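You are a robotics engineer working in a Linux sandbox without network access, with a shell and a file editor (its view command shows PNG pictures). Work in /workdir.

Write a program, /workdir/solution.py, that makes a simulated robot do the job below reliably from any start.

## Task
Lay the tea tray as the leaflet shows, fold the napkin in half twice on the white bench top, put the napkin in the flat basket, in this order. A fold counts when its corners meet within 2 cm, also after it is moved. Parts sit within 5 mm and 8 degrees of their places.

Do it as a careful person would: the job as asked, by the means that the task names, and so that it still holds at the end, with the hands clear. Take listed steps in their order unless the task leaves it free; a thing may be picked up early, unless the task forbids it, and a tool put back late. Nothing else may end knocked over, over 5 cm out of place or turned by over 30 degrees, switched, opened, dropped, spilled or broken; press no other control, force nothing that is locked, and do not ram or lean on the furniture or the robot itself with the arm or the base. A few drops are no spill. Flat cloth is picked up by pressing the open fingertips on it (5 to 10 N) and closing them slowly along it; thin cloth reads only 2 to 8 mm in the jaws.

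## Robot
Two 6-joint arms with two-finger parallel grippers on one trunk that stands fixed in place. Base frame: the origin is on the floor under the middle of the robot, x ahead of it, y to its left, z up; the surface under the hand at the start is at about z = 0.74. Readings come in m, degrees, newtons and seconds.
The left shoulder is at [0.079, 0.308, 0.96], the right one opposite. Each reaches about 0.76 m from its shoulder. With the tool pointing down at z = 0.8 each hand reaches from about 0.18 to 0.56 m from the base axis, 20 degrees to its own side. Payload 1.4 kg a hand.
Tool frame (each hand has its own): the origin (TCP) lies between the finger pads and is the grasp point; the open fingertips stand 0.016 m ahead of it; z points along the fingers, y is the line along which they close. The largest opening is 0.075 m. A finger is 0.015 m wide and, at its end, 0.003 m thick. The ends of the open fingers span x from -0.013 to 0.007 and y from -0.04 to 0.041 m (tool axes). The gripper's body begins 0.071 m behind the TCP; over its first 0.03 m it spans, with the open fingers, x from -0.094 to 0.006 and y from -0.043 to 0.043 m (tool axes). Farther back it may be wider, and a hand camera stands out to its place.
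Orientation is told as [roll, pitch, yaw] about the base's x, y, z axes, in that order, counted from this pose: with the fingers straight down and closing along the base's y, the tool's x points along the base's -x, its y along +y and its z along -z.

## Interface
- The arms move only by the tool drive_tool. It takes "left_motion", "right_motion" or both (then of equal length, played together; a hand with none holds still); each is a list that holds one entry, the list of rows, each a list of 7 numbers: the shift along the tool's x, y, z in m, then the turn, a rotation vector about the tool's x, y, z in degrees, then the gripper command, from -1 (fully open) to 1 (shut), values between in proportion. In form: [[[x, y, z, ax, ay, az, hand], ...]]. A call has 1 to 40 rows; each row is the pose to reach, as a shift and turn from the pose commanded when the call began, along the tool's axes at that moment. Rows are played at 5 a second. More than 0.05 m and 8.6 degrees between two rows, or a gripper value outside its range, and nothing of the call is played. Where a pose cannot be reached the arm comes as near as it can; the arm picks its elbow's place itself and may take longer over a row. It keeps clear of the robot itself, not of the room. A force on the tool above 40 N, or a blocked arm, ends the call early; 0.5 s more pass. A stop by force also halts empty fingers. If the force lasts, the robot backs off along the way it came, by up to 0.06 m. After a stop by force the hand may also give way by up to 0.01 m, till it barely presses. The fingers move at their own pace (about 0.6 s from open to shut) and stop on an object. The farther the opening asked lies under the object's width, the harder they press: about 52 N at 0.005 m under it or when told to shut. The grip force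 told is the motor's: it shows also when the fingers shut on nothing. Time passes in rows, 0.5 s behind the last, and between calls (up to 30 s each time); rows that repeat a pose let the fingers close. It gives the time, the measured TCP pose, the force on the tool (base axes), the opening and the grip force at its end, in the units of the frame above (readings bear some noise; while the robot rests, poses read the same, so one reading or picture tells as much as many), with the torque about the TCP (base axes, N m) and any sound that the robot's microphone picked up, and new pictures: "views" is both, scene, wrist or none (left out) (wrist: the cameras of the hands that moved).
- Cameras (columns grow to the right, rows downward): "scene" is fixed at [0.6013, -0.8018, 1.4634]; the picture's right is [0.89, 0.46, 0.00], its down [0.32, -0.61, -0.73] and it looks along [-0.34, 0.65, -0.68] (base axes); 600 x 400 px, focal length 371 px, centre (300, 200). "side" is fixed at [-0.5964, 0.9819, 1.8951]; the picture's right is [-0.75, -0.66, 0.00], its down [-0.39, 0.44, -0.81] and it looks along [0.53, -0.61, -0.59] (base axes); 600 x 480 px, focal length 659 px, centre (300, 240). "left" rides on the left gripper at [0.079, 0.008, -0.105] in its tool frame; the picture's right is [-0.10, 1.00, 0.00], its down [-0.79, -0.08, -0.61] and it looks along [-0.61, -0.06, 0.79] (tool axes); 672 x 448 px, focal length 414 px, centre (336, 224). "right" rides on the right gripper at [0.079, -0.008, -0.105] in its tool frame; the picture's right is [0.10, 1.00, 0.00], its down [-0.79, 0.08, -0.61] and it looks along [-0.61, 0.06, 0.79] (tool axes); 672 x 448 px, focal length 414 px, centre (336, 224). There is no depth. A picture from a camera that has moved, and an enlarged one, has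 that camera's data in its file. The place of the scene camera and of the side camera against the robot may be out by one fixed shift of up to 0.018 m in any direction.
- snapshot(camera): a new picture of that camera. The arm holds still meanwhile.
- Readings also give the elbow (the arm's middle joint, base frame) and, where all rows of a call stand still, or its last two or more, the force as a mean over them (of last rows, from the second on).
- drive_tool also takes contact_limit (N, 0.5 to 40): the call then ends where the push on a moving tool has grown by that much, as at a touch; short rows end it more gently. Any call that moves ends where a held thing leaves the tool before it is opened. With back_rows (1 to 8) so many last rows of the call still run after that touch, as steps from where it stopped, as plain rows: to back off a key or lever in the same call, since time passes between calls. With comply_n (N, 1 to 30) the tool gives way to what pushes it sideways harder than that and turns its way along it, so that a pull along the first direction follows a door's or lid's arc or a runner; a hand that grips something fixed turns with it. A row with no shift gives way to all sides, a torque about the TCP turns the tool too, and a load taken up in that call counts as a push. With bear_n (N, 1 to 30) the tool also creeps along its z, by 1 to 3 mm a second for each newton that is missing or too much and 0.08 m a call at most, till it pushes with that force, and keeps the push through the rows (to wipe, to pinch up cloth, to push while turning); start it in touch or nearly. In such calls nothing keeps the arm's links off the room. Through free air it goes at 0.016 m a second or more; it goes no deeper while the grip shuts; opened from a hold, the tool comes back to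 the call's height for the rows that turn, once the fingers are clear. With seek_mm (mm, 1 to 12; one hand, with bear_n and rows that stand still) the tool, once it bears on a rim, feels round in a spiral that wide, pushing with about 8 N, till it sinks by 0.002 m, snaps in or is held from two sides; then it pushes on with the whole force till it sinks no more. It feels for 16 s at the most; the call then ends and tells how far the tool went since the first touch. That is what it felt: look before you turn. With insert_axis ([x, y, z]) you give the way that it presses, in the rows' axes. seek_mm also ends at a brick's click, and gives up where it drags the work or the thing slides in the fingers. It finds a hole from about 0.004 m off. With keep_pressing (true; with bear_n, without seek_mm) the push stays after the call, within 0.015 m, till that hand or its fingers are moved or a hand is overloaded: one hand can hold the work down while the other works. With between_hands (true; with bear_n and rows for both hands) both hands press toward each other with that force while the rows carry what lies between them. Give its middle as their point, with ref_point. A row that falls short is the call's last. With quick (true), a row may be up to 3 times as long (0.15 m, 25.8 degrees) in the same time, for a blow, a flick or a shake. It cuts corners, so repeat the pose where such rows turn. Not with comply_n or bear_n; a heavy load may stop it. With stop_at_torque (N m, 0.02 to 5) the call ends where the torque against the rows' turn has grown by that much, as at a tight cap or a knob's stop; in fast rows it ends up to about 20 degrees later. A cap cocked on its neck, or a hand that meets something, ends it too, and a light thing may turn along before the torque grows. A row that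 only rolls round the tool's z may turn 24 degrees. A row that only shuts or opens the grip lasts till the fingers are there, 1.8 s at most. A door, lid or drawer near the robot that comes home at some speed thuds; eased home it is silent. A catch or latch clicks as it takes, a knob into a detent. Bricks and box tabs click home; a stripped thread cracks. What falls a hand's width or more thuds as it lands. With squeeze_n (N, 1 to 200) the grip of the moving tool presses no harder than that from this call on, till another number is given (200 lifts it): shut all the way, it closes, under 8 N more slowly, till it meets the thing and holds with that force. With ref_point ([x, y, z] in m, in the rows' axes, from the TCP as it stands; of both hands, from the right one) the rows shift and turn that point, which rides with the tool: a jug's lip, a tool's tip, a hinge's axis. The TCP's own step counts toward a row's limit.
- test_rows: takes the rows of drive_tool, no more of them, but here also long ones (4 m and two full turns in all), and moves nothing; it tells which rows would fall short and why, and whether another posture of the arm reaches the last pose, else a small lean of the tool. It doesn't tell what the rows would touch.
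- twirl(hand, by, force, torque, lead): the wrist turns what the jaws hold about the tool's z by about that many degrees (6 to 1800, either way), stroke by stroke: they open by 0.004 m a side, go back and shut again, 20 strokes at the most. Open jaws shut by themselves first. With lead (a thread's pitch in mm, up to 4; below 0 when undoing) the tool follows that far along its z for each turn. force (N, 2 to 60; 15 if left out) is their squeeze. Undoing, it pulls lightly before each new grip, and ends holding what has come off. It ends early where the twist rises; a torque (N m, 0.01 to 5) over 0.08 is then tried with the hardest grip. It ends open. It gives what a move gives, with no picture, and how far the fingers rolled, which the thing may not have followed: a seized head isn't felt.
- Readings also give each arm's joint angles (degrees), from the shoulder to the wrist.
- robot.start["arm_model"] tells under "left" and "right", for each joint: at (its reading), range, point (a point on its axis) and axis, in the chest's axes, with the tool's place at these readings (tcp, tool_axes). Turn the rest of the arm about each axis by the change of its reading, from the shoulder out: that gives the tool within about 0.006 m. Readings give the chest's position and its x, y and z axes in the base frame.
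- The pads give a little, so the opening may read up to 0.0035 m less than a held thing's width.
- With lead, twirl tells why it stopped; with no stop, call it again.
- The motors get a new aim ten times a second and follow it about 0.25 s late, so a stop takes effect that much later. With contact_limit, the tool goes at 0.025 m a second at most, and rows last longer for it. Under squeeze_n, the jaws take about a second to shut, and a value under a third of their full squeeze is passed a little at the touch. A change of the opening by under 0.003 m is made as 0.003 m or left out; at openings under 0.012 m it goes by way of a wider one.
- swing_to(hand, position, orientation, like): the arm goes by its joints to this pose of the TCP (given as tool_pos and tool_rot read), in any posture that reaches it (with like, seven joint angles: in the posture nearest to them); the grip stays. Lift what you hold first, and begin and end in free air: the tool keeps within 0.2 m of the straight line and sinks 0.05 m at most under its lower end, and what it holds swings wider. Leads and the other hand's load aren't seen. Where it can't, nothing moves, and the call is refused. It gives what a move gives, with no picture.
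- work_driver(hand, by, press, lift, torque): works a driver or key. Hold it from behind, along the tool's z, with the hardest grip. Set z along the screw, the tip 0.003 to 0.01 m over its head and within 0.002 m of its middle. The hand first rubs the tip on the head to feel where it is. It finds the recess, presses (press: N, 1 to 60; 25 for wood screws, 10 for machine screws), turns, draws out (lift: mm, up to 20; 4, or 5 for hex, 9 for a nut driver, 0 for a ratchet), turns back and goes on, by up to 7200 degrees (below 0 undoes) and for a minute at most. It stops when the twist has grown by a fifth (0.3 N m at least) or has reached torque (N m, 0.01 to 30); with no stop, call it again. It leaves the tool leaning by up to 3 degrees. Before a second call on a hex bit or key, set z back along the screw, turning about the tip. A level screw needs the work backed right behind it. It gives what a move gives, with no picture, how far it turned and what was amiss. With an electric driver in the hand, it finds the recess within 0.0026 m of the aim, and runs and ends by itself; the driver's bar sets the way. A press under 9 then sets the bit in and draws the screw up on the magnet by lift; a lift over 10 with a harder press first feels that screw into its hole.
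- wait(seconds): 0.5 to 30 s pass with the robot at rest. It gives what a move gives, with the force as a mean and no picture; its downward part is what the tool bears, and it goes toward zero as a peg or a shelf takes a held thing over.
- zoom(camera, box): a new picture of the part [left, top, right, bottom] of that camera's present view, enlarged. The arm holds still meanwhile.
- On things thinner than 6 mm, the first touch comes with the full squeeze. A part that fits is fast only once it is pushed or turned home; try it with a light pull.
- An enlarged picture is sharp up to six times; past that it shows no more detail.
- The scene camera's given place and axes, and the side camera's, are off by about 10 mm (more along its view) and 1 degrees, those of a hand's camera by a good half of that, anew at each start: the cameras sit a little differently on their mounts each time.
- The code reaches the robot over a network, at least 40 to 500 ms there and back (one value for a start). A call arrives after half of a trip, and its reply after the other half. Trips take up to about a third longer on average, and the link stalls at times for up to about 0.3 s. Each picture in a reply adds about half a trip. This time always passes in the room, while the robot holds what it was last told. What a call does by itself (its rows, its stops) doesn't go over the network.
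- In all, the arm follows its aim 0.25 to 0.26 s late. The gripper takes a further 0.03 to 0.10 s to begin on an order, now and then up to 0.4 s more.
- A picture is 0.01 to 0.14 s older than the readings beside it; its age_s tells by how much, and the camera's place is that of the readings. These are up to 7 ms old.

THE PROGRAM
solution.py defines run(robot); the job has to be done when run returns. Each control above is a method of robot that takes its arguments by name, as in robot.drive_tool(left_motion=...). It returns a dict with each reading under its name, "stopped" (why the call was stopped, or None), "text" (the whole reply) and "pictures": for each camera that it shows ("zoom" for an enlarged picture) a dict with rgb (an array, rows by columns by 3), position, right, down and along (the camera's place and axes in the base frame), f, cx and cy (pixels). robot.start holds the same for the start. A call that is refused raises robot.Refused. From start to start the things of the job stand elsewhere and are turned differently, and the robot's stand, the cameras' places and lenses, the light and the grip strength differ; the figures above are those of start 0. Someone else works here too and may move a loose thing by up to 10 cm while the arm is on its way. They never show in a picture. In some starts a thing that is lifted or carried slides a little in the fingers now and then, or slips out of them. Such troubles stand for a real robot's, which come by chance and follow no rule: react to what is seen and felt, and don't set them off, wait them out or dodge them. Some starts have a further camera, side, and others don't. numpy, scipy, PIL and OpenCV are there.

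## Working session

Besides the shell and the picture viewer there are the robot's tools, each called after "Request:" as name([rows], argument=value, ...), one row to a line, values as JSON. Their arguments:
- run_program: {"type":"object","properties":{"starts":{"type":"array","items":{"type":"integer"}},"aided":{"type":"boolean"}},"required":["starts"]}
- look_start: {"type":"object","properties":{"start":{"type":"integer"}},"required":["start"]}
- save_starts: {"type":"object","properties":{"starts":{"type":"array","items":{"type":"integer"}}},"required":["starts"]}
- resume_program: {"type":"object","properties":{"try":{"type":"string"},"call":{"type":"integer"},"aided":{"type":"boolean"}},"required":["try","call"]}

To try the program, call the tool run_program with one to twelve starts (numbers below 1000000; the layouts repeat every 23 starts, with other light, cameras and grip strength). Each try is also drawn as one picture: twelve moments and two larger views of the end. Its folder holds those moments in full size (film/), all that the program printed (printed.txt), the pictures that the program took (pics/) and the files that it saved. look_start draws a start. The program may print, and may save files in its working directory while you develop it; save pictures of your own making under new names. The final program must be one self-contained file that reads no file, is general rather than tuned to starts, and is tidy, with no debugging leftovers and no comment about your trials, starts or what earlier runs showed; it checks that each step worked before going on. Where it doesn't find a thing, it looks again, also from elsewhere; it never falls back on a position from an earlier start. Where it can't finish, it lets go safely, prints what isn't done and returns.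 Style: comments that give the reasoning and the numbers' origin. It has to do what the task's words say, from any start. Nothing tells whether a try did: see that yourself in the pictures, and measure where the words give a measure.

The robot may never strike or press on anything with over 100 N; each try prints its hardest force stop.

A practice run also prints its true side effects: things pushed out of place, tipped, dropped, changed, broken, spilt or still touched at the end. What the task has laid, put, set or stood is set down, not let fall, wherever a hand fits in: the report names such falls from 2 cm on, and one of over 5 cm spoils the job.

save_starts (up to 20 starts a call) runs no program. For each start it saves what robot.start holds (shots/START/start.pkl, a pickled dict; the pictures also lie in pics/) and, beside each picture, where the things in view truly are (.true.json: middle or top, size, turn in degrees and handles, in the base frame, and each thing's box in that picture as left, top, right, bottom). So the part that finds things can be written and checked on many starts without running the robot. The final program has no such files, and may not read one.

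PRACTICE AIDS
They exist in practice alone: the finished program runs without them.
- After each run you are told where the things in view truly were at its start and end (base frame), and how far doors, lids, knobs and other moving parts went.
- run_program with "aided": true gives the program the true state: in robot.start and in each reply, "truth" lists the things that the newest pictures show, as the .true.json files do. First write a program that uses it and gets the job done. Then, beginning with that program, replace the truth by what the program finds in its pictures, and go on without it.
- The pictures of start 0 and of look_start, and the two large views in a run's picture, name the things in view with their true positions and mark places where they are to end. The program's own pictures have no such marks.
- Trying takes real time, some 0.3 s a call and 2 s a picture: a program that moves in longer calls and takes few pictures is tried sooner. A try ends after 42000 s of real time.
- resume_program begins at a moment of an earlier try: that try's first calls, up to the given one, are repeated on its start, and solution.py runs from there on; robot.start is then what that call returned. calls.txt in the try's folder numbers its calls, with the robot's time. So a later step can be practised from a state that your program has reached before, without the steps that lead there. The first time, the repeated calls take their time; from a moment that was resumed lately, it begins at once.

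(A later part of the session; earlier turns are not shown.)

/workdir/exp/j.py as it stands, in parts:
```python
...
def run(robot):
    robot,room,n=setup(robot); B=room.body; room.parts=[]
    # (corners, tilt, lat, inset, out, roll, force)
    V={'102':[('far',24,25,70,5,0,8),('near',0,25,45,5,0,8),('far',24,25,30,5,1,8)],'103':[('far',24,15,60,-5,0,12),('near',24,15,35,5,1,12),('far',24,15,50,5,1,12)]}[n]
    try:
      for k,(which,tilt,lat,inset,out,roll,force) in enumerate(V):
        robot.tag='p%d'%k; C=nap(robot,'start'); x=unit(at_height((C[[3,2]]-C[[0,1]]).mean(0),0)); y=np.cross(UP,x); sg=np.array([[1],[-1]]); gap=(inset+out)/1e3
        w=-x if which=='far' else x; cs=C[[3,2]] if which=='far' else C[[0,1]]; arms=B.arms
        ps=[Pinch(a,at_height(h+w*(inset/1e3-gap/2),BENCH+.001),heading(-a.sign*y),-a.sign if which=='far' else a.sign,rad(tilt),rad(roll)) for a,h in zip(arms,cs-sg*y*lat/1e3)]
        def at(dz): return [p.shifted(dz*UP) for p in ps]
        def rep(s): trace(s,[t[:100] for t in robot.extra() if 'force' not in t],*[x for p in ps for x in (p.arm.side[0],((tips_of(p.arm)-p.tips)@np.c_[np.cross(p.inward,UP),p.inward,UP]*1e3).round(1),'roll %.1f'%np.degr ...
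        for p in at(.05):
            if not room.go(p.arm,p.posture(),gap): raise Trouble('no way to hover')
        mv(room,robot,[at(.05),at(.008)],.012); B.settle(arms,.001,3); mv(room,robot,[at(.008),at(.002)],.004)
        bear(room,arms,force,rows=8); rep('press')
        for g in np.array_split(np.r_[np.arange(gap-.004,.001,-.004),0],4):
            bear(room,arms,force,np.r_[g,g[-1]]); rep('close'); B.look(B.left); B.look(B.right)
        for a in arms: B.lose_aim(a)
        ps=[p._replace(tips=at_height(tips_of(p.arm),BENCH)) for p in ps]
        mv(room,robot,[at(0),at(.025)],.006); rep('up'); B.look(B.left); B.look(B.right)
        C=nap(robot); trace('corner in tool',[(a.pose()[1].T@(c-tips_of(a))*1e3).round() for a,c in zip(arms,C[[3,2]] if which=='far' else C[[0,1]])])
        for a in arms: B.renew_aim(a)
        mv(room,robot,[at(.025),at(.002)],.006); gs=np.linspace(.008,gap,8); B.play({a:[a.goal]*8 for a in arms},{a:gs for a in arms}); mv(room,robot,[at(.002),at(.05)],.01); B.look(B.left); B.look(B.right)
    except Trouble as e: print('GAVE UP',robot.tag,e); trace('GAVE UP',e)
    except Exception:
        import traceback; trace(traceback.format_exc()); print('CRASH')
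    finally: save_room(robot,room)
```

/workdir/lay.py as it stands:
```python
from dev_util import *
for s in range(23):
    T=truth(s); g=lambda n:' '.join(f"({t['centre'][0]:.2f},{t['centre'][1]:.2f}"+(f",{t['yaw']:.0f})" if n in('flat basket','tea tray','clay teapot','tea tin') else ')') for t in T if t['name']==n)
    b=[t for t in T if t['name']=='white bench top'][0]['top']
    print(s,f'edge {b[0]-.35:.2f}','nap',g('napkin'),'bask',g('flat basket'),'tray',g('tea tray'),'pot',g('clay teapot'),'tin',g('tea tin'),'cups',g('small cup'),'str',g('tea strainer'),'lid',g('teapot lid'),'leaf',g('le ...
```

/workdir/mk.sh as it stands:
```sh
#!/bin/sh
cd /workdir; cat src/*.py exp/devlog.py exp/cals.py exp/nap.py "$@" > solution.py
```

```bash
cd /workdir && cat exp/i.py; cat t31.py; cat seq.py; python3 lay.py | head -30
```

```text
def mv(room,robot,stages,*a,**k):
    ok=move_pinches(room,stages,*a,**k)
    if not ok: trace('stopped',[t[:60] for t in robot.extra()])
    return ok
def tips_of(arm):
    p,r=arm.pose(); return p+FINGERTIP*r[:,2]
def grab(room,robot,hems,inwards,arms,roll,inset,out,depth=17,stay=1,sides=None):
    B=room.body; inset/=1e3; out/=1e3; depth/=1e3; gap=inset+out
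    ps=[pinch_at(a,at_height(h+w*(inset-gap/2),BENCH+.001),w,rad(roll)) for a,h,w in zip(arms,hems,inwards)]
    if sides: ps=[p._replace(side=s,yaw=wrapped(heading(p.inward)-s*np.pi/2)) for p,s in zip(ps,sides)]
    ps=leaned(room,ps,gap=gap); up=leaned(room,[p.shifted(.05*UP) for p in ps],gap=gap)
    for a in B.arms: room.follow(a,lifted(a,a.goal,.86))
    room.park(B.other(arms[0]))
    for p in up:
        if not room.go(p.arm,p.posture(),gap): raise Trouble('no way to hover')
    def at(dz,shift=0): return [p.shifted(dz*UP+stay*shift*p.inward) for p in ps]
    def rep(s): trace(s,*[x for p in ps for x in (p.arm.side[0],int(np.degrees(p.tilt)),((tips_of(p.arm)-p.tips)@np.c_[np.cross(p.inward,UP),p.inward,UP]*1e3).round(1),p.arm.force[2],p.arm.gap)])
    mv(room,robot,[up,at(.015)],.012); B.settle(arms,.001,3)
    mv(room,robot,[at(.015),at(-.008),at(-.008)],.005)
    before=at(-.008); ps=[p._replace(tips=at_height(p.tips,tips_of(p.arm)[2])) for p in ps]
    mv(room,robot,[before,at(-depth),at(-depth)],.005); rep('press')
    now=gap
    for _ in range(4):
        gs=np.r_[np.arange(now-.004,0.001,-.004),0]
        if mv(room,robot,[at(-depth,(gap-now)/2),at(-depth,gap/2)],count=len(gs),gaps={a:gs for a in arms},squeeze_n=200): break
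        now=max(a.gap for a in arms); rep('halt')
    B.play({a:[a.goal]*2 for a in arms},{a:0 for a in arms}); rep('shut')
    mv(room,robot,[at(-depth,gap/2),at(.003,gap/2),at(.02,gap/2)],.006); trace('up',[a.gap for a in arms])
    for a in arms: B.look(a)
    if min(a.gap for a in arms)<.0005:
        mv(room,robot,[at(.02,gap/2),at(.004,gap/2)],.006); gs=np.linspace(.008,gap,6); mv(room,robot,[at(.004,gap/2),at(.004),at(.06)],count=6,gaps={a:np.r_[gs,[gap]*6] for a in arms}); return None
    return at(.02,gap/2)
def glide(room,ps,marks):
    st=[tuple(ps)]
    for mark in marks:
        want=[p._replace(tips=t,yaw=y,roll=r) for p,(t,y,r) in zip(st[-1],mark)]
        st.append(leaned(room,want,mark[0][2]+rad([0,-8,8,-16,16,-26,26,-36])))
    return st
def letgo(room,robot,ps,wipe=0):
    B=room.body; arms=[p.arm for p in ps]; trace('held',[a.gap for a in arms],'roll',[int(np.degrees(p.roll)) for p in ps]); gap=.014
    for a in arms: B.look(a)
    B.play({a:[a.goal]*3 for a in arms},{a:gap for a in arms}); nap(robot,'open')
    st=[ps]
    if wipe: st.append(leaned(room,[p.shifted(wipe/1e3*p.inward) for p in ps],[ps[0].roll],gap))
    st.append(leaned(room,[p.shifted(.04*(np.cos(p.roll)*UP-np.sin(p.roll)*p.inward)) for p in st[-1]],ps[0].roll+rad([0,8,16,30]),gap))
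    st.append(leaned(room,[p.shifted(.04*UP) for p in st[-1]],ps[0].roll+rad([0,8,16,30]),gap))
    mv(room,robot,st,.008)
    for a in arms: B.look(a)
def over(room,robot,ps,ends,yaws,roll,peak):
    ts=((.08,.42),(.25,.8),(.5,1),(.72,.8),(.88,.45),(1,0))
    st=glide(room,ps,[[(p.tips+(e-p.tips)*t+h*peak*UP,p.yaw+(y-p.yaw)*t,p.roll+(rad(roll)-p.roll)*t) for p,e,y in zip(ps,ends,yaws)] for t,h in ts])
    mv(room,robot,st[:5],.012); shot(robot,np.mean(ends,axis=0)+.03*UP); mv(room,robot,st[4:],.01); room.body.settle([p.arm for p in ps],.002,2); nap(robot,'laid')
    return st[-1]
def side_toward(thing,w): return max((s*thing.axes[:,i] for s in(1,-1) for i in(0,1)),key=lambda v:v@w)
def fold1(room,robot,kind,lat,inset,out,roll,reyaw,endroll,wipe):
    B=room.body
    for k in range(3):
        C=nap(robot); far,near=C[[3,2]],C[[0,1]]; x=unit(at_height((far-near).mean(0),0)); y=np.cross(UP,x); sg=np.array([[1],[-1]])
        inw=unit(-x-sg*y) if kind=='d' else np.array([-x,-x]); hems=far-sg*y*lat/1e3
        ps=grab(room,robot,hems,inw,B.arms,roll,inset+4*k,out,sides=(-1,1))
        if ps: break
    else: raise Trouble('missed')
    d=max(0.01,.30-near[:,0].mean())*flat(0)
    st=glide(room,ps,[[(p.tips+d*t+.01*UP,p.yaw,rad(-10)*t) for p in ps] for t in(.5,1)]); mv(room,robot,st,.01); ps=st[-1]
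    C=nap(robot,'dragged'); near=C[[0,1]]; new=inw-2*(inw@x)[:,None]*x
    ends=[at_height(c,BENCH+.011) for c in near-sg*y*lat/1e3+new*(inset-6)/1e3]
    ps=over(room,robot,ps,ends,[p.yaw-rad(reyaw)*p.arm.sign for p in ps],endroll,.095); letgo(room,robot,ps,wipe)
    return at_height(near.mean(0)+.076*x,BENCH)
def fold2(room,robot,at,share,inset,out,roll,endroll,wipe):
    B=room.body
    for k in range(3):
        cloth=find_napkin(room,at); trace('size',cloth.size,cloth.middle); arm=B.right if cloth.middle[1]<-.02 else B.left
        way=side_toward(cloth,np.array([0,arm.sign,0])); x=side_toward(cloth,flat(0)); hem,far=(cloth.hem(cloth.middle_of_side(s*way)+(share-.5)*.152*x,s*way) for s in(-1,1))
        ps=grab(room,robot,[hem],[way],[arm],roll,inset+4*k,out)
        if ps: break
    else: raise Trouble('missed')
    ps=over(room,robot,ps,[at_height(far-way*(inset-6)/1e3,BENCH+.014)],[ps[0].yaw],endroll,.095); letgo(room,robot,ps,wipe)
    return far-.076*way-(share-.5)*.152*x,way
def basket(room,robot,at,side,roll,inset,out):
    B=room.body
    for k in range(3):
        cloth=find_napkin(room,at); trace('size',cloth.size,cloth.middle); side=side_toward(cloth,side)
        ps=grab(room,robot,[cloth.middle_of_side(side)],[-side],[B.right],roll,inset+4*k,out)
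        if ps: break
    else: raise Trouble('missed')
    g=at_height(ps[0].tips,BENCH); way=side_toward(room.basket,side); b=room.basket.place; y=ps[0].yaw; y2=y+wrapped(heading(way)-heading(side))
    st=glide(room,ps,[[(g+.06*UP-.02*side,y,0)],[(g+.16*UP-.05*side,y,0)],[(b-.06*way+.18*UP,y2,0)]]); mv(room,robot,st,.015); shot(robot,b-.06*way+.1*UP); nap(robot,'hanging')
    st=glide(room,st[-1],[[(b-.05*way+.13*UP,y2,0)],[(b+.045*way+.018*UP,y2,0)]]); mv(room,robot,st,.01); letgo(room,robot,st[-1])
def run(robot):
    robot,room,n=setup(robot); B=room.body; room.parts=[]
    #  kind lat inset out roll reyaw endroll wipe | share inset out roll endroll wipe | side roll inset out
    V={'100':(('x',25,45,5,1.5,0,-40,0),(.5,45,5,3,-40,0),(1,5,45,5)),'101':(('x',25,55,-5,0,0,0,30),(.5,55,-5,0,0,30),(-1,0,55,-5)),
       '102':(('x',60,45,5,1.5,0,-40,0),(.5,35,5,5,-40,0),(-1,8,40,8)),'103':(('x',60,30,5,2.5,0,0,0),(.4,45,5,3,0,0),(1,0,55,-5)),
       '104':(('d',0,60,-12,0,90,-40,0),(.5,55,-5,0,-40,0),(1,8,40,8)),'106':(('d',0,45,5,1.5,90,-40,0),(.4,35,5,5,-40,0),(-1,5,45,5)),
       '107':(('d',0,60,-12,0,90,0,30),(.5,45,5,3,0,30),(-1,0,55,-5)),'108':(('x',15,30,5,2.5,0,-40,0),(.5,30,5,6,-40,0),(1,12,35,8)),
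       '109':(('d',0,35,5,2.5,90,0,0),(.5,30,5,6,0,0),(-1,12,35,8)),'111':(('d',0,70,-20,0,0,0,0),(.5,45,0,1,0,0),(1,3,45,0)),
       '112':(('d',0,50,-8,0,45,-25,0),(.4,45,0,1,-40,0),(-1,3,45,0)),'2':(('d',0,45,5,1.5,90,0,0),(.5,40,5,4,-40,0),(1,6,45,8))}[n]
    try:
        nap(robot,'start'); robot.tag='f1'; at=fold1(room,robot,*V[0]); nap(robot,'FOLD1')
        robot.tag='f2'; at,way=fold2(room,robot,at,*V[1]); nap(robot,'FOLD2')
        robot.tag='b'; basket(room,robot,at,way*V[2][0],*V[2][1:]); nap(robot,'BASKET')
        room.peer(B.right,room.basket.place,30,0,.3)
    except Trouble as e: print('GAVE UP',robot.tag,e); trace('GAVE UP',e)
    except Exception:
        import traceback; trace(traceback.format_exc()); print('CRASH')
    finally: save_room(robot,room)
# dry run of the napkin experiment with a kinematic stand-in
import sys,os; from fake import *
src=open('solution.py').read().replace("open('trace.txt','w',buffering=1)","open('/dev/null' if len(sys.argv)<3 else '/dev/stdout','w',buffering=1)")
G={}; exec(src,G)
class FB(G['Body']):
    def __init__(s,r): s.left,s.right=s.arms=G['Arm'](r.start,'left'),G['Arm'](r.start,'right'); s.n=0; s.worst=1
    def play(s,tracks,gaps=None,**o):
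        n=len(next(iter(tracks.values()))); s.n+=n+3
        for i in range(n):
            for a,t in tracks.items(): a.q=a.goal=np.array(t[i])
            (c,r),(c2,r2)=(G['arm_balls'](a,a.q,.02) for a in s.arms); s.worst=min(s.worst,(cdist(c,c2)-r[:,None]-r2).min())
        for a in tracks:
            if gaps and a in gaps: a.jaws=np.ravel(gaps[a])[-1]; a.gap=max(a.jaws,.002)
        return True
    def look(s,arm): return arm.pose()
    def renew_aim(s,arm): pass
    def settle(s,*a,**k): pass
G['Body']=FB; G['shot']=lambda *a:None; G['save_room']=lambda r,room: print(' rows',room.body.n,'arms apart',round(room.body.worst,3))
def fake_find(room,spot,level=0):
    k=fake_find.k; fake_find.k+=1; c=G['Cloth'].__new__(G['Cloth']); h=np.array([(.152,.152),(.078,.15),(.078,.078)][k]); t=np.linspace(-1,1,100)
    sq=np.vstack([np.c_[t,0*t+s][:,::w] for s in(-1,1) for w in(-1,1)])*h; c.middle=at_height(spot,BENCH); c.axes=np.eye(3); c.size=2*h; c.outline=np.insert(sq@c.axes[:2,:2].T+spot[:2],2,BENCH,axis=1); return c
G['find_napkin']=fake_find; nap0=G['nap']
def fake_nap(robot,label=''):
    C=nap0(robot,label); return C+(label=='dragged')*max(.01,.3-C[:2,0].mean())*flat(0)
G['nap']=fake_nap
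for n in (sys.argv[1].split(',')):
    class R: start=dict(load(int(n)%23),truth=truth(int(n)%23)); Refused=Exception
    fake_find.k=1; G['os'].getcwd=lambda:'start'+n; print(n,end=' '); G['run'](R)
import sys
from dev_util import *
# seq.py cols scale tag run:start,...  all pictures of a tag ; optional slice a:b
cols=int(sys.argv[1]); sc=float(sys.argv[2]); ims=[];lab=[]
for spec in sys.argv[3:]:
    run,starts,tag,*sl=spec.split('/')
    for s in starts.split(','):
        L=loadlog(f'{run}_start{s}'); es=[e for e in L['log'] if e['r'].get('pictures') and e['tag']==tag]
        if sl: es=[es[int(i)] for i in sl[0].split(',') if -len(es)<=int(i)<len(es)]
        for e in es:
            im=pic(e)['rgb']
            if e['args'].get('camera') in('left','right'): im=im[::-1,::-1]
            ims.append(cv2.resize(im,(int(672*sc),int(448*sc)),interpolation=cv2.INTER_AREA)); lab.append(f"{s} {e['n']} {e['args'].get('camera','')[:1]}")
sheet(ims,cols,'v/a.png',lab)
0 edge 0.18 nap (0.38,-0.15) bask (0.28,-0.45,-91) tray (0.31,0.22,-93) pot (0.52,0.07,4) tin (0.43,0.40,87) cups (0.58,0.26) (0.44,-0.38) (0.61,-0.47) str (0.56,-0.35) lid (0.44,-0.49) leaf (0.74,-0.14)
1 edge 0.23 nap (0.43,-0.05) bask (0.34,-0.38,-94) tray (0.34,0.30,-93) pot (0.59,0.21,25) tin (0.51,0.38,99) cups (0.63,0.38) (0.63,-0.23) (0.55,-0.38) str (0.59,-0.47) lid (0.52,-0.26) leaf 
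2 edge 0.23 nap (0.45,0.05) bask (0.35,-0.28,-99) tray (0.37,0.39,-87) pot (0.58,0.32,0) tin (0.76,0.35,-31) cups (0.65,0.53) (0.68,-0.34) (0.64,-0.24) str (0.55,-0.17) lid (0.55,-0.35) leaf 
3 edge 0.18 nap (0.38,-0.05) bask (0.35,-0.37,13) tray (0.31,0.28,-87) pot (0.52,0.17,-8) tin (0.48,0.43,-46) cups (0.51,0.33) (0.60,-0.55) (0.59,-0.18) str (0.60,-0.00) lid (0.54,-0.46) leaf 
4 edge 0.18 nap (0.33,-0.09) bask (0.29,-0.39,-91) tray (0.31,0.24,-96) pot (0.56,0.14,1) tin (0.50,0.36,23) cups (0.71,0.19) (0.55,-0.42) (0.61,-0.18) str (0.61,-0.34) lid (0.45,-0.33) leaf 
5 edge 0.23 nap (0.43,-0.05) bask (0.35,-0.35,-102) tray (0.36,0.26,-90) pot (0.58,0.17,-7) tin (0.54,0.40,117) cups (0.67,0.32) (0.63,-0.22) (0.56,-0.44) str (0.52,-0.24) lid (0.67,-0.52) leaf 
6 edge 0.18 nap (0.36,0.10) bask (0.35,-0.20,-102) tray (0.32,0.47,88) pot (0.54,0.41,-46) tin (0.48,0.54,74) cups (0.60,0.26) (0.62,-0.14) (0.46,-0.38) str (0.55,-0.41) lid (0.59,0.01) leaf (0.76,0.16)
7 edge 0.18 nap (0.35,-0.15) bask (0.29,-0.42,-90) tray (0.28,0.22,-83) pot (0.58,0.09,3) tin (0.55,0.27,26) cups (0.46,0.21) (0.45,-0.65) (0.61,-0.32) str (0.56,-0.52) lid (0.54,-0.43) leaf 
8 edge 0.18 nap (0.38,-0.00) bask (0.30,-0.32,-93) tray (0.32,0.42,-77) pot (0.54,0.25,10) tin (0.62,0.45,-54) cups (0.30,0.23) (0.51,-0.21) (0.51,-0.43) str (0.60,-0.33) lid (0.50,-0.30) leaf 
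9 edge 0.18 nap (0.38,-0.15) bask (0.31,-0.43,-92) tray (0.35,0.13,-180) pot (0.57,0.18,82) tin (0.48,0.33,-168) cups (0.58,0.00) (0.54,-0.55) (0.57,-0.63) str (0.59,-0.14) lid (0.60,-0.31) leaf 
10 edge 0.18 nap (0.38,-0.00) bask (0.29,-0.31,-86) tray (0.30,0.35,-91) pot (0.53,0.23,-14) tin (0.71,0.34,104) cups (0.48,0.46) (0.55,-0.20) (0.66,-0.27) str (0.46,-0.19) lid (0.57,-0.46) leaf 
11 edge 0.18 nap (0.38,-0.00) bask (0.28,-0.29,-91) tray (0.37,0.49,86) pot (0.55,0.25,-9) tin (0.59,0.38,-148) cups (0.62,0.48) (0.70,-0.27) (0.55,-0.36) str (0.55,-0.45) lid (0.46,-0.28) leaf 
12 edge 0.18 nap (0.37,-0.11) bask (0.29,-0.39,-85) tray (0.36,0.24,-81) pot (0.57,0.17,180) tin (0.60,0.43,-125) cups (0.55,0.33) (0.58,-0.35) (0.66,-0.44) str (0.52,-0.47) lid (0.56,-0.26) leaf 
13 edge 0.18 nap (0.37,-0.01) bask (0.29,-0.30,-89) tray (0.28,0.33,-90) pot (0.50,0.22,4) tin (0.53,0.44,-97) cups (0.55,0.37) (0.69,-0.43) (0.52,-0.35) str (0.57,-0.15) lid (0.46,-0.49) leaf 
14 edge 0.18 nap (0.36,-0.05) bask (0.33,-0.33,-83) tray (0.33,0.25,-98) pot (0.53,0.19,-96) tin (0.61,0.33,-168) cups (0.39,0.49) (0.51,-0.36) (0.46,-0.53) str (0.67,-0.36) lid (0.58,-0.12) leaf 
15 edge 0.23 nap (0.48,0.04) bask (0.35,-0.22,-84) tray (0.35,0.37,-93) pot (0.55,0.28,-7) tin (0.65,0.47,126) cups (0.35,0.56) (0.55,-0.23) (0.61,-0.38) str (0.50,-0.41) lid (0.67,-0.18) leaf 
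16 edge 0.18 nap (0.38,-0.05) bask (0.29,-0.36,-91) tray (0.30,0.24,-93) pot (0.50,0.23,-14) tin (0.49,0.48,78) cups (0.47,0.40) (0.51,-0.26) (0.58,-0.18) str (0.47,-0.39) lid (0.58,-0.35) leaf (0.77,-0.05)
17 edge 0.23 nap (0.39,-0.15) bask (0.36,-0.46,-91) tray (0.34,0.16,-89) pot (0.54,0.09,-6) tin (0.57,0.23,167) cups (0.62,0.36) (0.56,-0.38) (0.58,-0.54) str (0.63,-0.14) lid (0.71,-0.37) leaf 
18 edge 0.23 nap (0.42,-0.16) bask (0.38,-0.43,-98) tray (0.35,0.15,-85) pot (0.59,0.19,-22) tin (0.36,0.34,1) cups (0.66,0.34) (0.58,-0.38) (0.68,-0.41) str (0.57,-0.48) lid (0.72,-0.57) leaf 
19 edge 0.23 nap (0.45,-0.06) bask (0.34,-0.34,-84) tray (0.36,0.28,-90) pot (0.56,0.19,3) tin (0.76,0.27,-118) cups (0.49,0.48) (0.54,-0.30) (0.53,-0.40) str (0.71,-0.32) lid (0.74,-0.41) leaf 
20 edge 0.18 nap (0.46,-0.14) bask (0.32,-0.44,-91) tray (0.32,0.15,-95) pot (0.53,0.16,176) tin (0.44,0.32,-13) cups (0.61,0.33) (0.58,-0.32) (0.48,-0.53) str (0.48,-0.41) lid (0.58,-0.59) leaf 
21 edge 0.23 nap (0.41,-0.05) bask (0.37,-0.32,-92) tray (0.37,0.24,-90) pot (0.57,0.18,1) tin (0.38,0.45,-75) cups (0.55,0.37) (0.63,-0.20) (0.59,-0.47) str (0.58,-0.32) lid (0.37,-0.52) leaf (0.75,0.06)
22 edge 0.18 nap (0.41,-0.11) bask (0.29,-0.40,-84) tray (0.31,0.20,-90) pot (0.56,0.14,9) tin (0.47,0.29,65) cups (0.67,0.26) (0.66,-0.37) (0.53,-0.43) str (0.58,-0.28) lid (0.64,-0.53) leaf 
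```

```bash
cd /workdir && sed -i "s/('near',0,25,45,5,0,8)/('near',24,25,45,5,0,8)/" exp/j.py && ./mk.sh exp/j.py && python3 t31.py 102,103
```

```text
102  rows 341 arms apart 0.138
103  rows 338 arms apart 0.158
```

Request:
run_program(starts=[102,103], aided=true)

```text
start 102: the program ran to its end; ended at 133 s after 92 calls; force stops 0; side effects: none; picture: runs/019_start102/film.png
truly, at the start (base frame, m): tea tray middle [0.298, 0.346, 0.748], turned -91.0 degrees; clay teapot middle [0.528, 0.232, 0.773], turned -14.0 degrees; tea tin middle [0.709, 0.344, 0.774], turned 104.0 degrees; small cup middle [0.481, 0.455, 0.768], turned 46.0 degrees; small cup middle [0.549, -0.198, 0.768], turned 107.0 degrees; small cup middle [0.663, -0.268, 0.768], turned 169.0 degrees; tea strainer middle [0.456, -0.194, 0.758], turned 5.0 degrees; teapot lid middle [0.569, -0.456, 0.753], turned -9.0 degrees; napkin middle [0.384, -0.001, 0.74], its own corners [[0.229, 0.158, 0.742], [0.226, -0.145, 0.741], [0.53, -0.153, 0.741], [0.532, 0.149, 0.741]], 100% lying open; white bench top top [0.528, 0.0, 0.74], turned -90.0 degrees; napkin basket top [0.29, -0.309, 0.744], turned -86.0 degrees; flat basket middle [0.29, -0.309, 0.754], turned -86.0 degrees
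truly, at the end (base frame, m): tea tray middle [0.298, 0.346, 0.748], turned -91.0 degrees; clay teapot middle [0.528, 0.232, 0.773], turned -14.0 degrees; tea tin middle [0.709, 0.344, 0.774], turned 104.0 degrees; small cup middle [0.481, 0.455, 0.768], turned 46.0 degrees; small cup middle [0.566, -0.205, 0.768], turned 104.0 degrees; small cup middle [0.663, -0.268, 0.768], turned 169.0 degrees; tea strainer middle [0.454, -0.198, 0.759], turned 6.0 degrees; teapot lid middle [0.569, -0.456, 0.753], turned -9.0 degrees; napkin middle [0.403, -0.018, 0.741], its own corners [[0.273, 0.149, 0.747], [0.251, -0.142, 0.741], [0.531, -0.183, 0.741], [0.555, 0.113, 0.744]], 100% lying open; white bench top top [0.528, 0.0, 0.74], turned -90.0 degrees; napkin basket top [0.29, -0.309, 0.744], turned -86.0 degrees; leaflet middle [0.723, 0.001, 0.873], turned -90.0 degrees; flat basket middle [0.29, -0.309, 0.754], turned -86.0 degrees

start 103: the program ran to its end; ended at 155 s after 92 calls; force stops 0; side effects: none; picture: runs/019_start103/film.png
truly, at the start (base frame, m): tea tray middle [0.373, 0.486, 0.748], turned 86.0 degrees; clay teapot middle [0.55, 0.246, 0.773], turned -9.0 degrees; tea tin middle [0.592, 0.383, 0.774], turned -148.0 degrees; small cup middle [0.625, 0.484, 0.768], turned -12.0 degrees; small cup middle [0.697, -0.273, 0.768], turned 96.0 degrees; small cup middle [0.554, -0.358, 0.768], turned 58.0 degrees; tea strainer middle [0.546, -0.449, 0.758], turned 82.0 degrees; teapot lid middle [0.456, -0.282, 0.753], turned -28.0 degrees; napkin middle [0.384, -0.001, 0.74], its own corners [[0.229, 0.158, 0.742], [0.226, -0.145, 0.741], [0.53, -0.153, 0.741], [0.532, 0.149, 0.741]], 100% lying open; white bench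 top top [0.528, 0.0, 0.74], turned -90.0 degrees; napkin basket top [0.283, -0.289, 0.744], turned -91.0 degrees; flat basket middle [0.283, -0.289, 0.754], turned -91.0 degrees
truly, at the end (base frame, m): tea tray middle [0.373, 0.486, 0.748], turned 86.0 degrees; clay teapot middle [0.55, 0.246, 0.773], turned -9.0 degrees; tea tin middle [0.592, 0.383, 0.774], turned -148.0 degrees; small cup middle [0.625, 0.484, 0.768], turned -12.0 degrees; small cup middle [0.697, -0.273, 0.768], turned 96.0 degrees; small cup middle [0.554, -0.358, 0.768], turned 58.0 degrees; tea strainer middle [0.546, -0.449, 0.758], turned 82.0 degrees; teapot lid middle [0.456, -0.282, 0.753], turned -28.0 degrees; napkin middle [0.448, -0.009, 0.742], its own corners [[0.287, 0.124, 0.75], [0.334, -0.164, 0.75], [0.574, -0.14, 0.741], [0.562, 0.146, 0.741]], 92% lying open; white bench top top [0.528, 0.0, 0.74], turned -90.0 degrees; napkin basket top [0.283, -0.289, 0.744], turned -91.0 degrees; leaflet middle [0.745, 0.088, 0.873], turned -92.0 degrees; flat basket middle [0.283, -0.289, 0.754], turned -91.0 degrees
```

```bash
cd /workdir && cat runs/019_start102/trace.txt | cut -c1-260; echo; cat runs/019_start103/trace.txt | cut -c1-260; python3 seq.py 4 0.6 019/102/p0
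```

```text
2 NAP start top 2 open 1.0 x [303, -9] [304, -8] y [3, 303] [2, 302] max 432 z [2,1,1,1]
10 press [] l [0.7,0.6,2.2] roll 0.1 [-3.,1.,8.4] 0.075 r [0.5,-0.6,-0.6] roll -0.0 [-1.3,-0.1,7.3] 0.075
11 close [] l [0.6,1.5,1.4] roll 0.5 [-6.5,0.8,10.2] 0.0537 r [4.5,-1.3,-0.8] roll 0.1 [-6.4,-2.9,11.4] 0.0537
14 close [] l [-0.6,1.3,1.6] roll 0.5 [-4.6,1.4,11.4] 0.0333 r [5.9,-2.3,-1.] roll -0.1 [-3.6,-1.2,11.] 0.0336
17 close ['stopped in row 2 (left hand): the held thing left the tool; the commanded pose is now the measured o'] l [-0.2,2.,3.7] roll 0.8 [-0.1,-0.5,1.4] 0.0252 r [6.9,-1.2,1.] roll 0.4 [0.7,-0.2,0.7] 0.0258
20 close [] l [-2.5,-6.,3.] roll -0.8 [-5.7,1.3,8.5] 0.0018 r [10.3,-11.1,-1.1] roll -1.7 [-5.6,-0.7,8.8] 0.0021
23 up [] l [-0.1,1.6,6.5] roll 0.2 [-2.2,1.3,0.6] 0.0018 r [-1.9,6.8,3.9] roll 1.2 [-2.5,-1.5,-1.5] 0.0021
25 corner in tool [array([18., 18., -1.]), array([ 27., -23.,  -9.])]
32 NAP start top 14 open 1.0 x [282, -2] [295, 5] y [-9, 302] [-22, 295] max 425 z [2,1,1,1]
40 press [] l [2.5,2.6,3.2] roll 0.6 [-2.,2.2,12.6] 0.0498 r [-1.2,-0.1,0.2] roll 0.3 [-1.4,-1.5,11.8] 0.0498
41 close [] l [6.4,6.,2.9] roll 1.0 [-2.8,2.6,13.4] 0.0327 r [-5.,-0.4,-0.1] roll 0.1 [-2.1,-3.1,14.3] 0.0333
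44 close [] l [9.3,10.1,3.6] roll 1.7 [1.,-0.2,8.7] 0.0195 r [-6.4,0.9,-0.5] roll 0.3 [-3.3,-2.4,13.9] 0.0207
47 close [] l [11.8,12.4,3.3] roll 2.3 [0.6,1.2,10.6] 0.0096 r [-7.7,2.5,-0.1] roll 0.6 [-2.7,-1.6,13.2] 0.0084
50 close [] l [12.3,12.1,3.4] roll 2.1 [-1.7,2.4,11.4] 0.0018 r [-9.8,5.7,-0.2] roll 1.2 [-2.8,-2.5,11.6] 0.0021
53 up [] l [-4.,-7.5,16.1] roll -1.8 [0.9,-1.2,-2.8] 0.0018 r [3.9,-5.,14.5] roll -1.1 [0.5,0.6,-2.5] 0.0021
55 corner in tool [array([26.,  4., -7.]), array([19.,  7.,  1.])]
62 NAP start top 18 open 0.93 x [257, -33] [240, -40] y [8, 285] [25, 292] max 399 z [7,1,1,2]
70 press [] l [-0.3,-0.8,3.1] roll 1.1 [-6.7,3.,7.] 0.0354 r [3.3,-7.2,0.5] roll -0.7 [-2.1,0.5,7.4] 0.0345
71 close [] l [-2.7,-6.7,3.2] roll 0.1 [-4.8,0.9,9.6] 0.0228 r [3.6,-7.2,-1.1] roll -0.8 [-4.5,-1.8,8.7] 0.0228
74 close [] l [-3.2,-6.8,3.2] roll 0.1 [0.,-0.2,8.8] 0.0141 r [3.8,-7.,-1.3] roll -0.5 [-3.6,-0.6,11.2] 0.0153
77 close [] l [-4.4,-9.8,3.] roll -0.6 [-2.2,0.9,10.2] 0.0072 r [5.6,-9.7,-1.1] roll -0.9 [-1.6,-1.6,10.9] 0.006
80 close [] l [-5.2,-14.,2.8] roll -1.3 [-1.3,1.3,10.9] 0.0015 r [8.8,-17.2,-1.7] roll -2.4 [-2.3,-0.3,10.3] 0.0
83 up [] l [1.4,6.1,6.7] roll 2.0 [-7.1,3.4,1.7] 0.0015 r [-6.9,14.,1.4] roll 3.7 [-4.1,-0.5,1.4] 0.0
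85 corner in tool [array([ 18.,   4., -13.]), array([ 25., -24., -12.])]

2 NAP start top 2 open 1.0 x [303, -9] [304, -8] y [3, 303] [2, 302] max 432 z [2,1,1,1]
10 press [] l [-0.8,-0.7,1.4] roll -0.3 [-2.3,2.2,11.2] 0.055 r [-2.2,0.1,-4.3] roll -0.1 [-7.2,-2.8,11.2] 0.055
11 close [] l [-5.8,-4.4,1.1] roll -1.0 [-3.5,2.4,13.8] 0.0398 r [1.9,-4.8,-4.7] roll -0.4 [-6.,-1.7,13.5] 0.0386
14 close [] l [-8.4,-6.8,0.6] roll -1.5 [-4.5,1.,13.4] 0.023 r [4.4,-8.1,-4.9] roll -0.8 [-0.4,-0.3,14.2] 0.0222
17 close [] l [-9.6,-8.,0.5] roll -1.7 [-4.9,2.7,14.4] 0.0117 r [6.5,-11.8,-5.] roll -1.7 [-2.8,-1.5,13.7] 0.0101
20 close ['stopped in row 2 (right hand): the held thing left the tool; the commanded pose is now the measured '] l [-10.1,-9.3,2.9] roll -1.8 [0.1,-0.7,1.6] 0.0031 r [10.2,-18.5,-1.1] roll -3.0 [1.6,1.,0.7] 0.0023
23 up [] l [1.9,3.2,17.5] roll 0.6 [0.,0.9,-2.9] 0.0 r [-3.2,2.5,15.9] roll 0.7 [-0.4,0.,-2.2] 0.002
25 corner in tool [array([23., 65.,  7.]), array([23., -8.,  7.])]
32 NAP start top 3 open 1.0 x [296, 4] [295, 7] y [-11, 303] [-10, 300] max 425 z [2,1,1,1]
40 press [] l [1.5,-1.9,2.6] roll 0.9 [-3.5,2.8,15.5] 0.0402 r [-1.3,2.6,-1.4] roll 1.6 [-2.2,-2.4,16.] 0.0398
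41 close ['stopped in row 2 (left hand): the held thing left the tool; the commanded pose is now the measured o'] l [2.5,-2.,3.4] roll 0.8 [-0.6,0.5,1.6] 0.0304 r [-3.6,5.5,0.1] roll 2.0 [0.1,0.3,2.2] 0.0308
44 close [] l [7.1,3.5,2.4] roll 1.9 [-4.5,3.5,16.1] 0.0156 r [-7.7,11.,-1.2] roll 3.1 [-5.2,-3.3,14.2] 0.0156
47 close [] l [13.6,12.3,2.4] roll 3.6 [-2.1,1.2,16.2] 0.0082 r [-11.8,16.,-1.] roll 4.1 [-4.3,-2.,13.2] 0.007
50 close ['stopped in row 1 (left hand): the held thing left the tool; the commanded pose is now the measured o'] l [16.9,15.6,3.9] roll 4.2 [-0.3,0.7,1.] 0.0047 r [-14.1,20.9,0.8] roll 4.6 [0.6,0.9,1.] 0.0039
53 up [] l [-1.5,-0.5,22.7] roll 0.6 [-0.1,0.9,-3.8] 0.002 r [0.5,-1.2,23.2] roll 0.9 [0.2,0.,-2.4] 0.0016
55 corner in tool [array([ 14.,   4., -14.]), array([  8.,   0., -13.])]
62 NAP start top 16 open 0.96 x [265, 20] [277, -5] y [-9, 275] [-21, 300] max 400 z [9,14,1,1]
70 press [] l [-3.3,-2.1,0.8] roll 1.1 [-2.4,0.8,10.9] 0.0546 r [1.8,-0.2,-5.2] roll 1.0 [-5.1,-2.8,9.8] 0.0554
71 close [] l [-7.9,-5.3,0.4] roll 0.6 [-3.9,1.4,14.1] 0.0382 r [6.4,-2.7,-5.8] roll 0.9 [-4.8,-1.7,12.7] 0.0382
74 close [] l [-11.,-10.,0.2] roll -0.1 [-5.,2.5,14.5] 0.0222 r [9.7,-6.7,-5.8] roll 0.1 [-5.8,-2.3,14.3] 0.0222
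77 close [] l [-13.8,-17.2,0.2] roll -1.8 [-4.3,0.5,13.2] 0.0113 r [13.,-14.5,-5.6] roll -1.4 [-4.9,-2.,13.4] 0.0113
80 close [] l [-15.1,-21.4,-0.4] roll -2.7 [-3.5,0.4,13.7] 0.0016 r [14.3,-19.4,-6.] roll -2.5 [-5.7,-2.1,13.9] 0.002
83 up [] l [-1.,0.1,2.8] roll 1.2 [-2.7,0.1,5.2] 0.0016 r [-3.9,6.3,-1.] roll 2.1 [-8.7,-2.5,3.8] 0.002
85 corner in tool [array([10.,  5., -4.]), array([ 9.,  1., -7.])]
```

View /workdir/v/a.png

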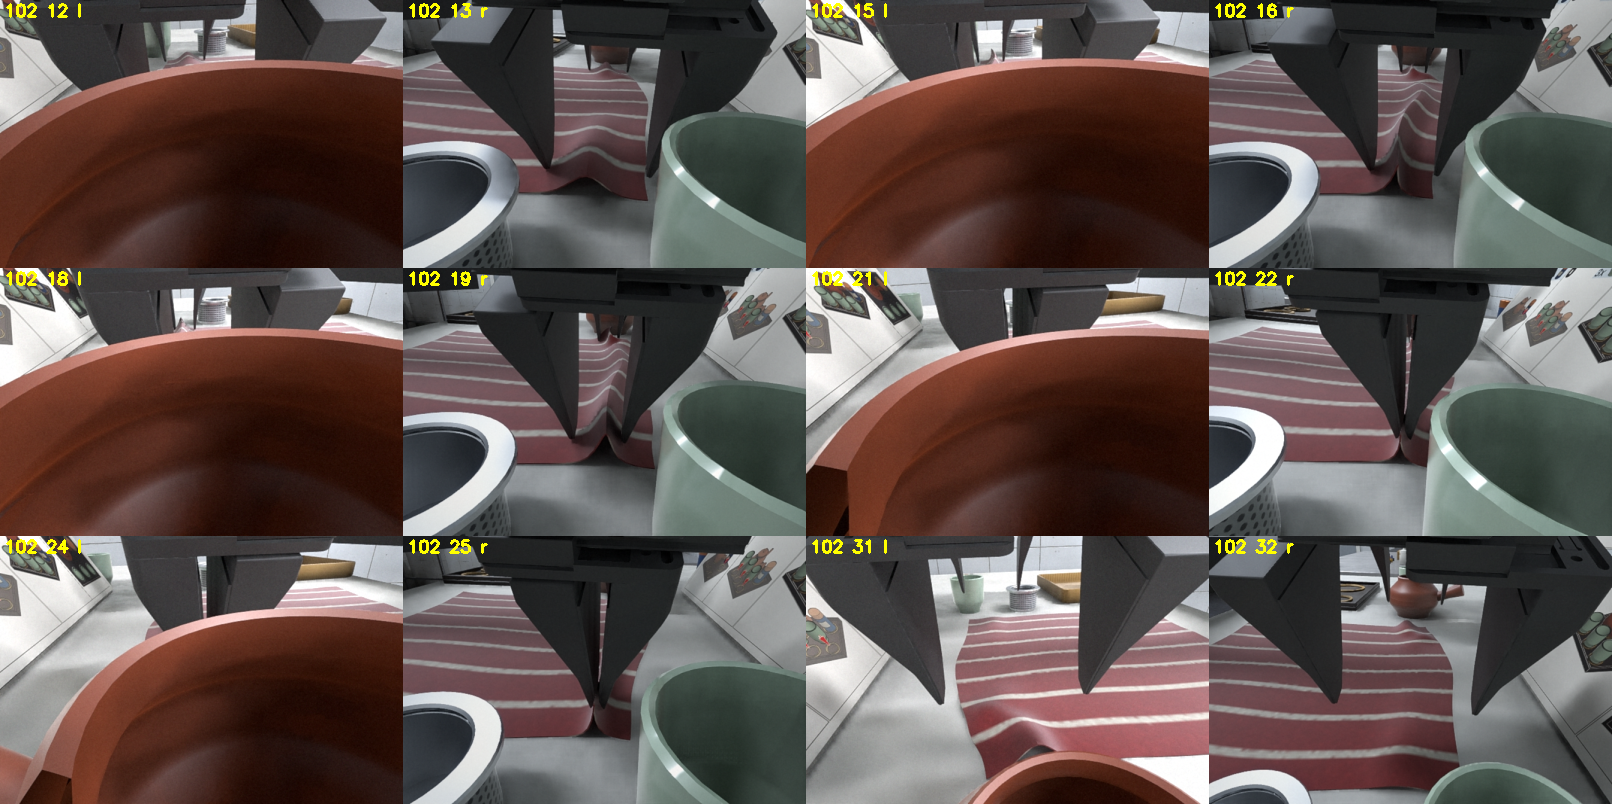

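```bash
cd /workdir && python3 seq.py 6 0.45 019/103/p0/1,3,5,7,9,11 019/103/p1/1,3,5,7,9,11  019/103/p2/1,3,5,7,9,11 019/102/p1/0,2,4,6,8,10 019/103/p1/0,2,4,6,8,10
```

```text
(no output)
```

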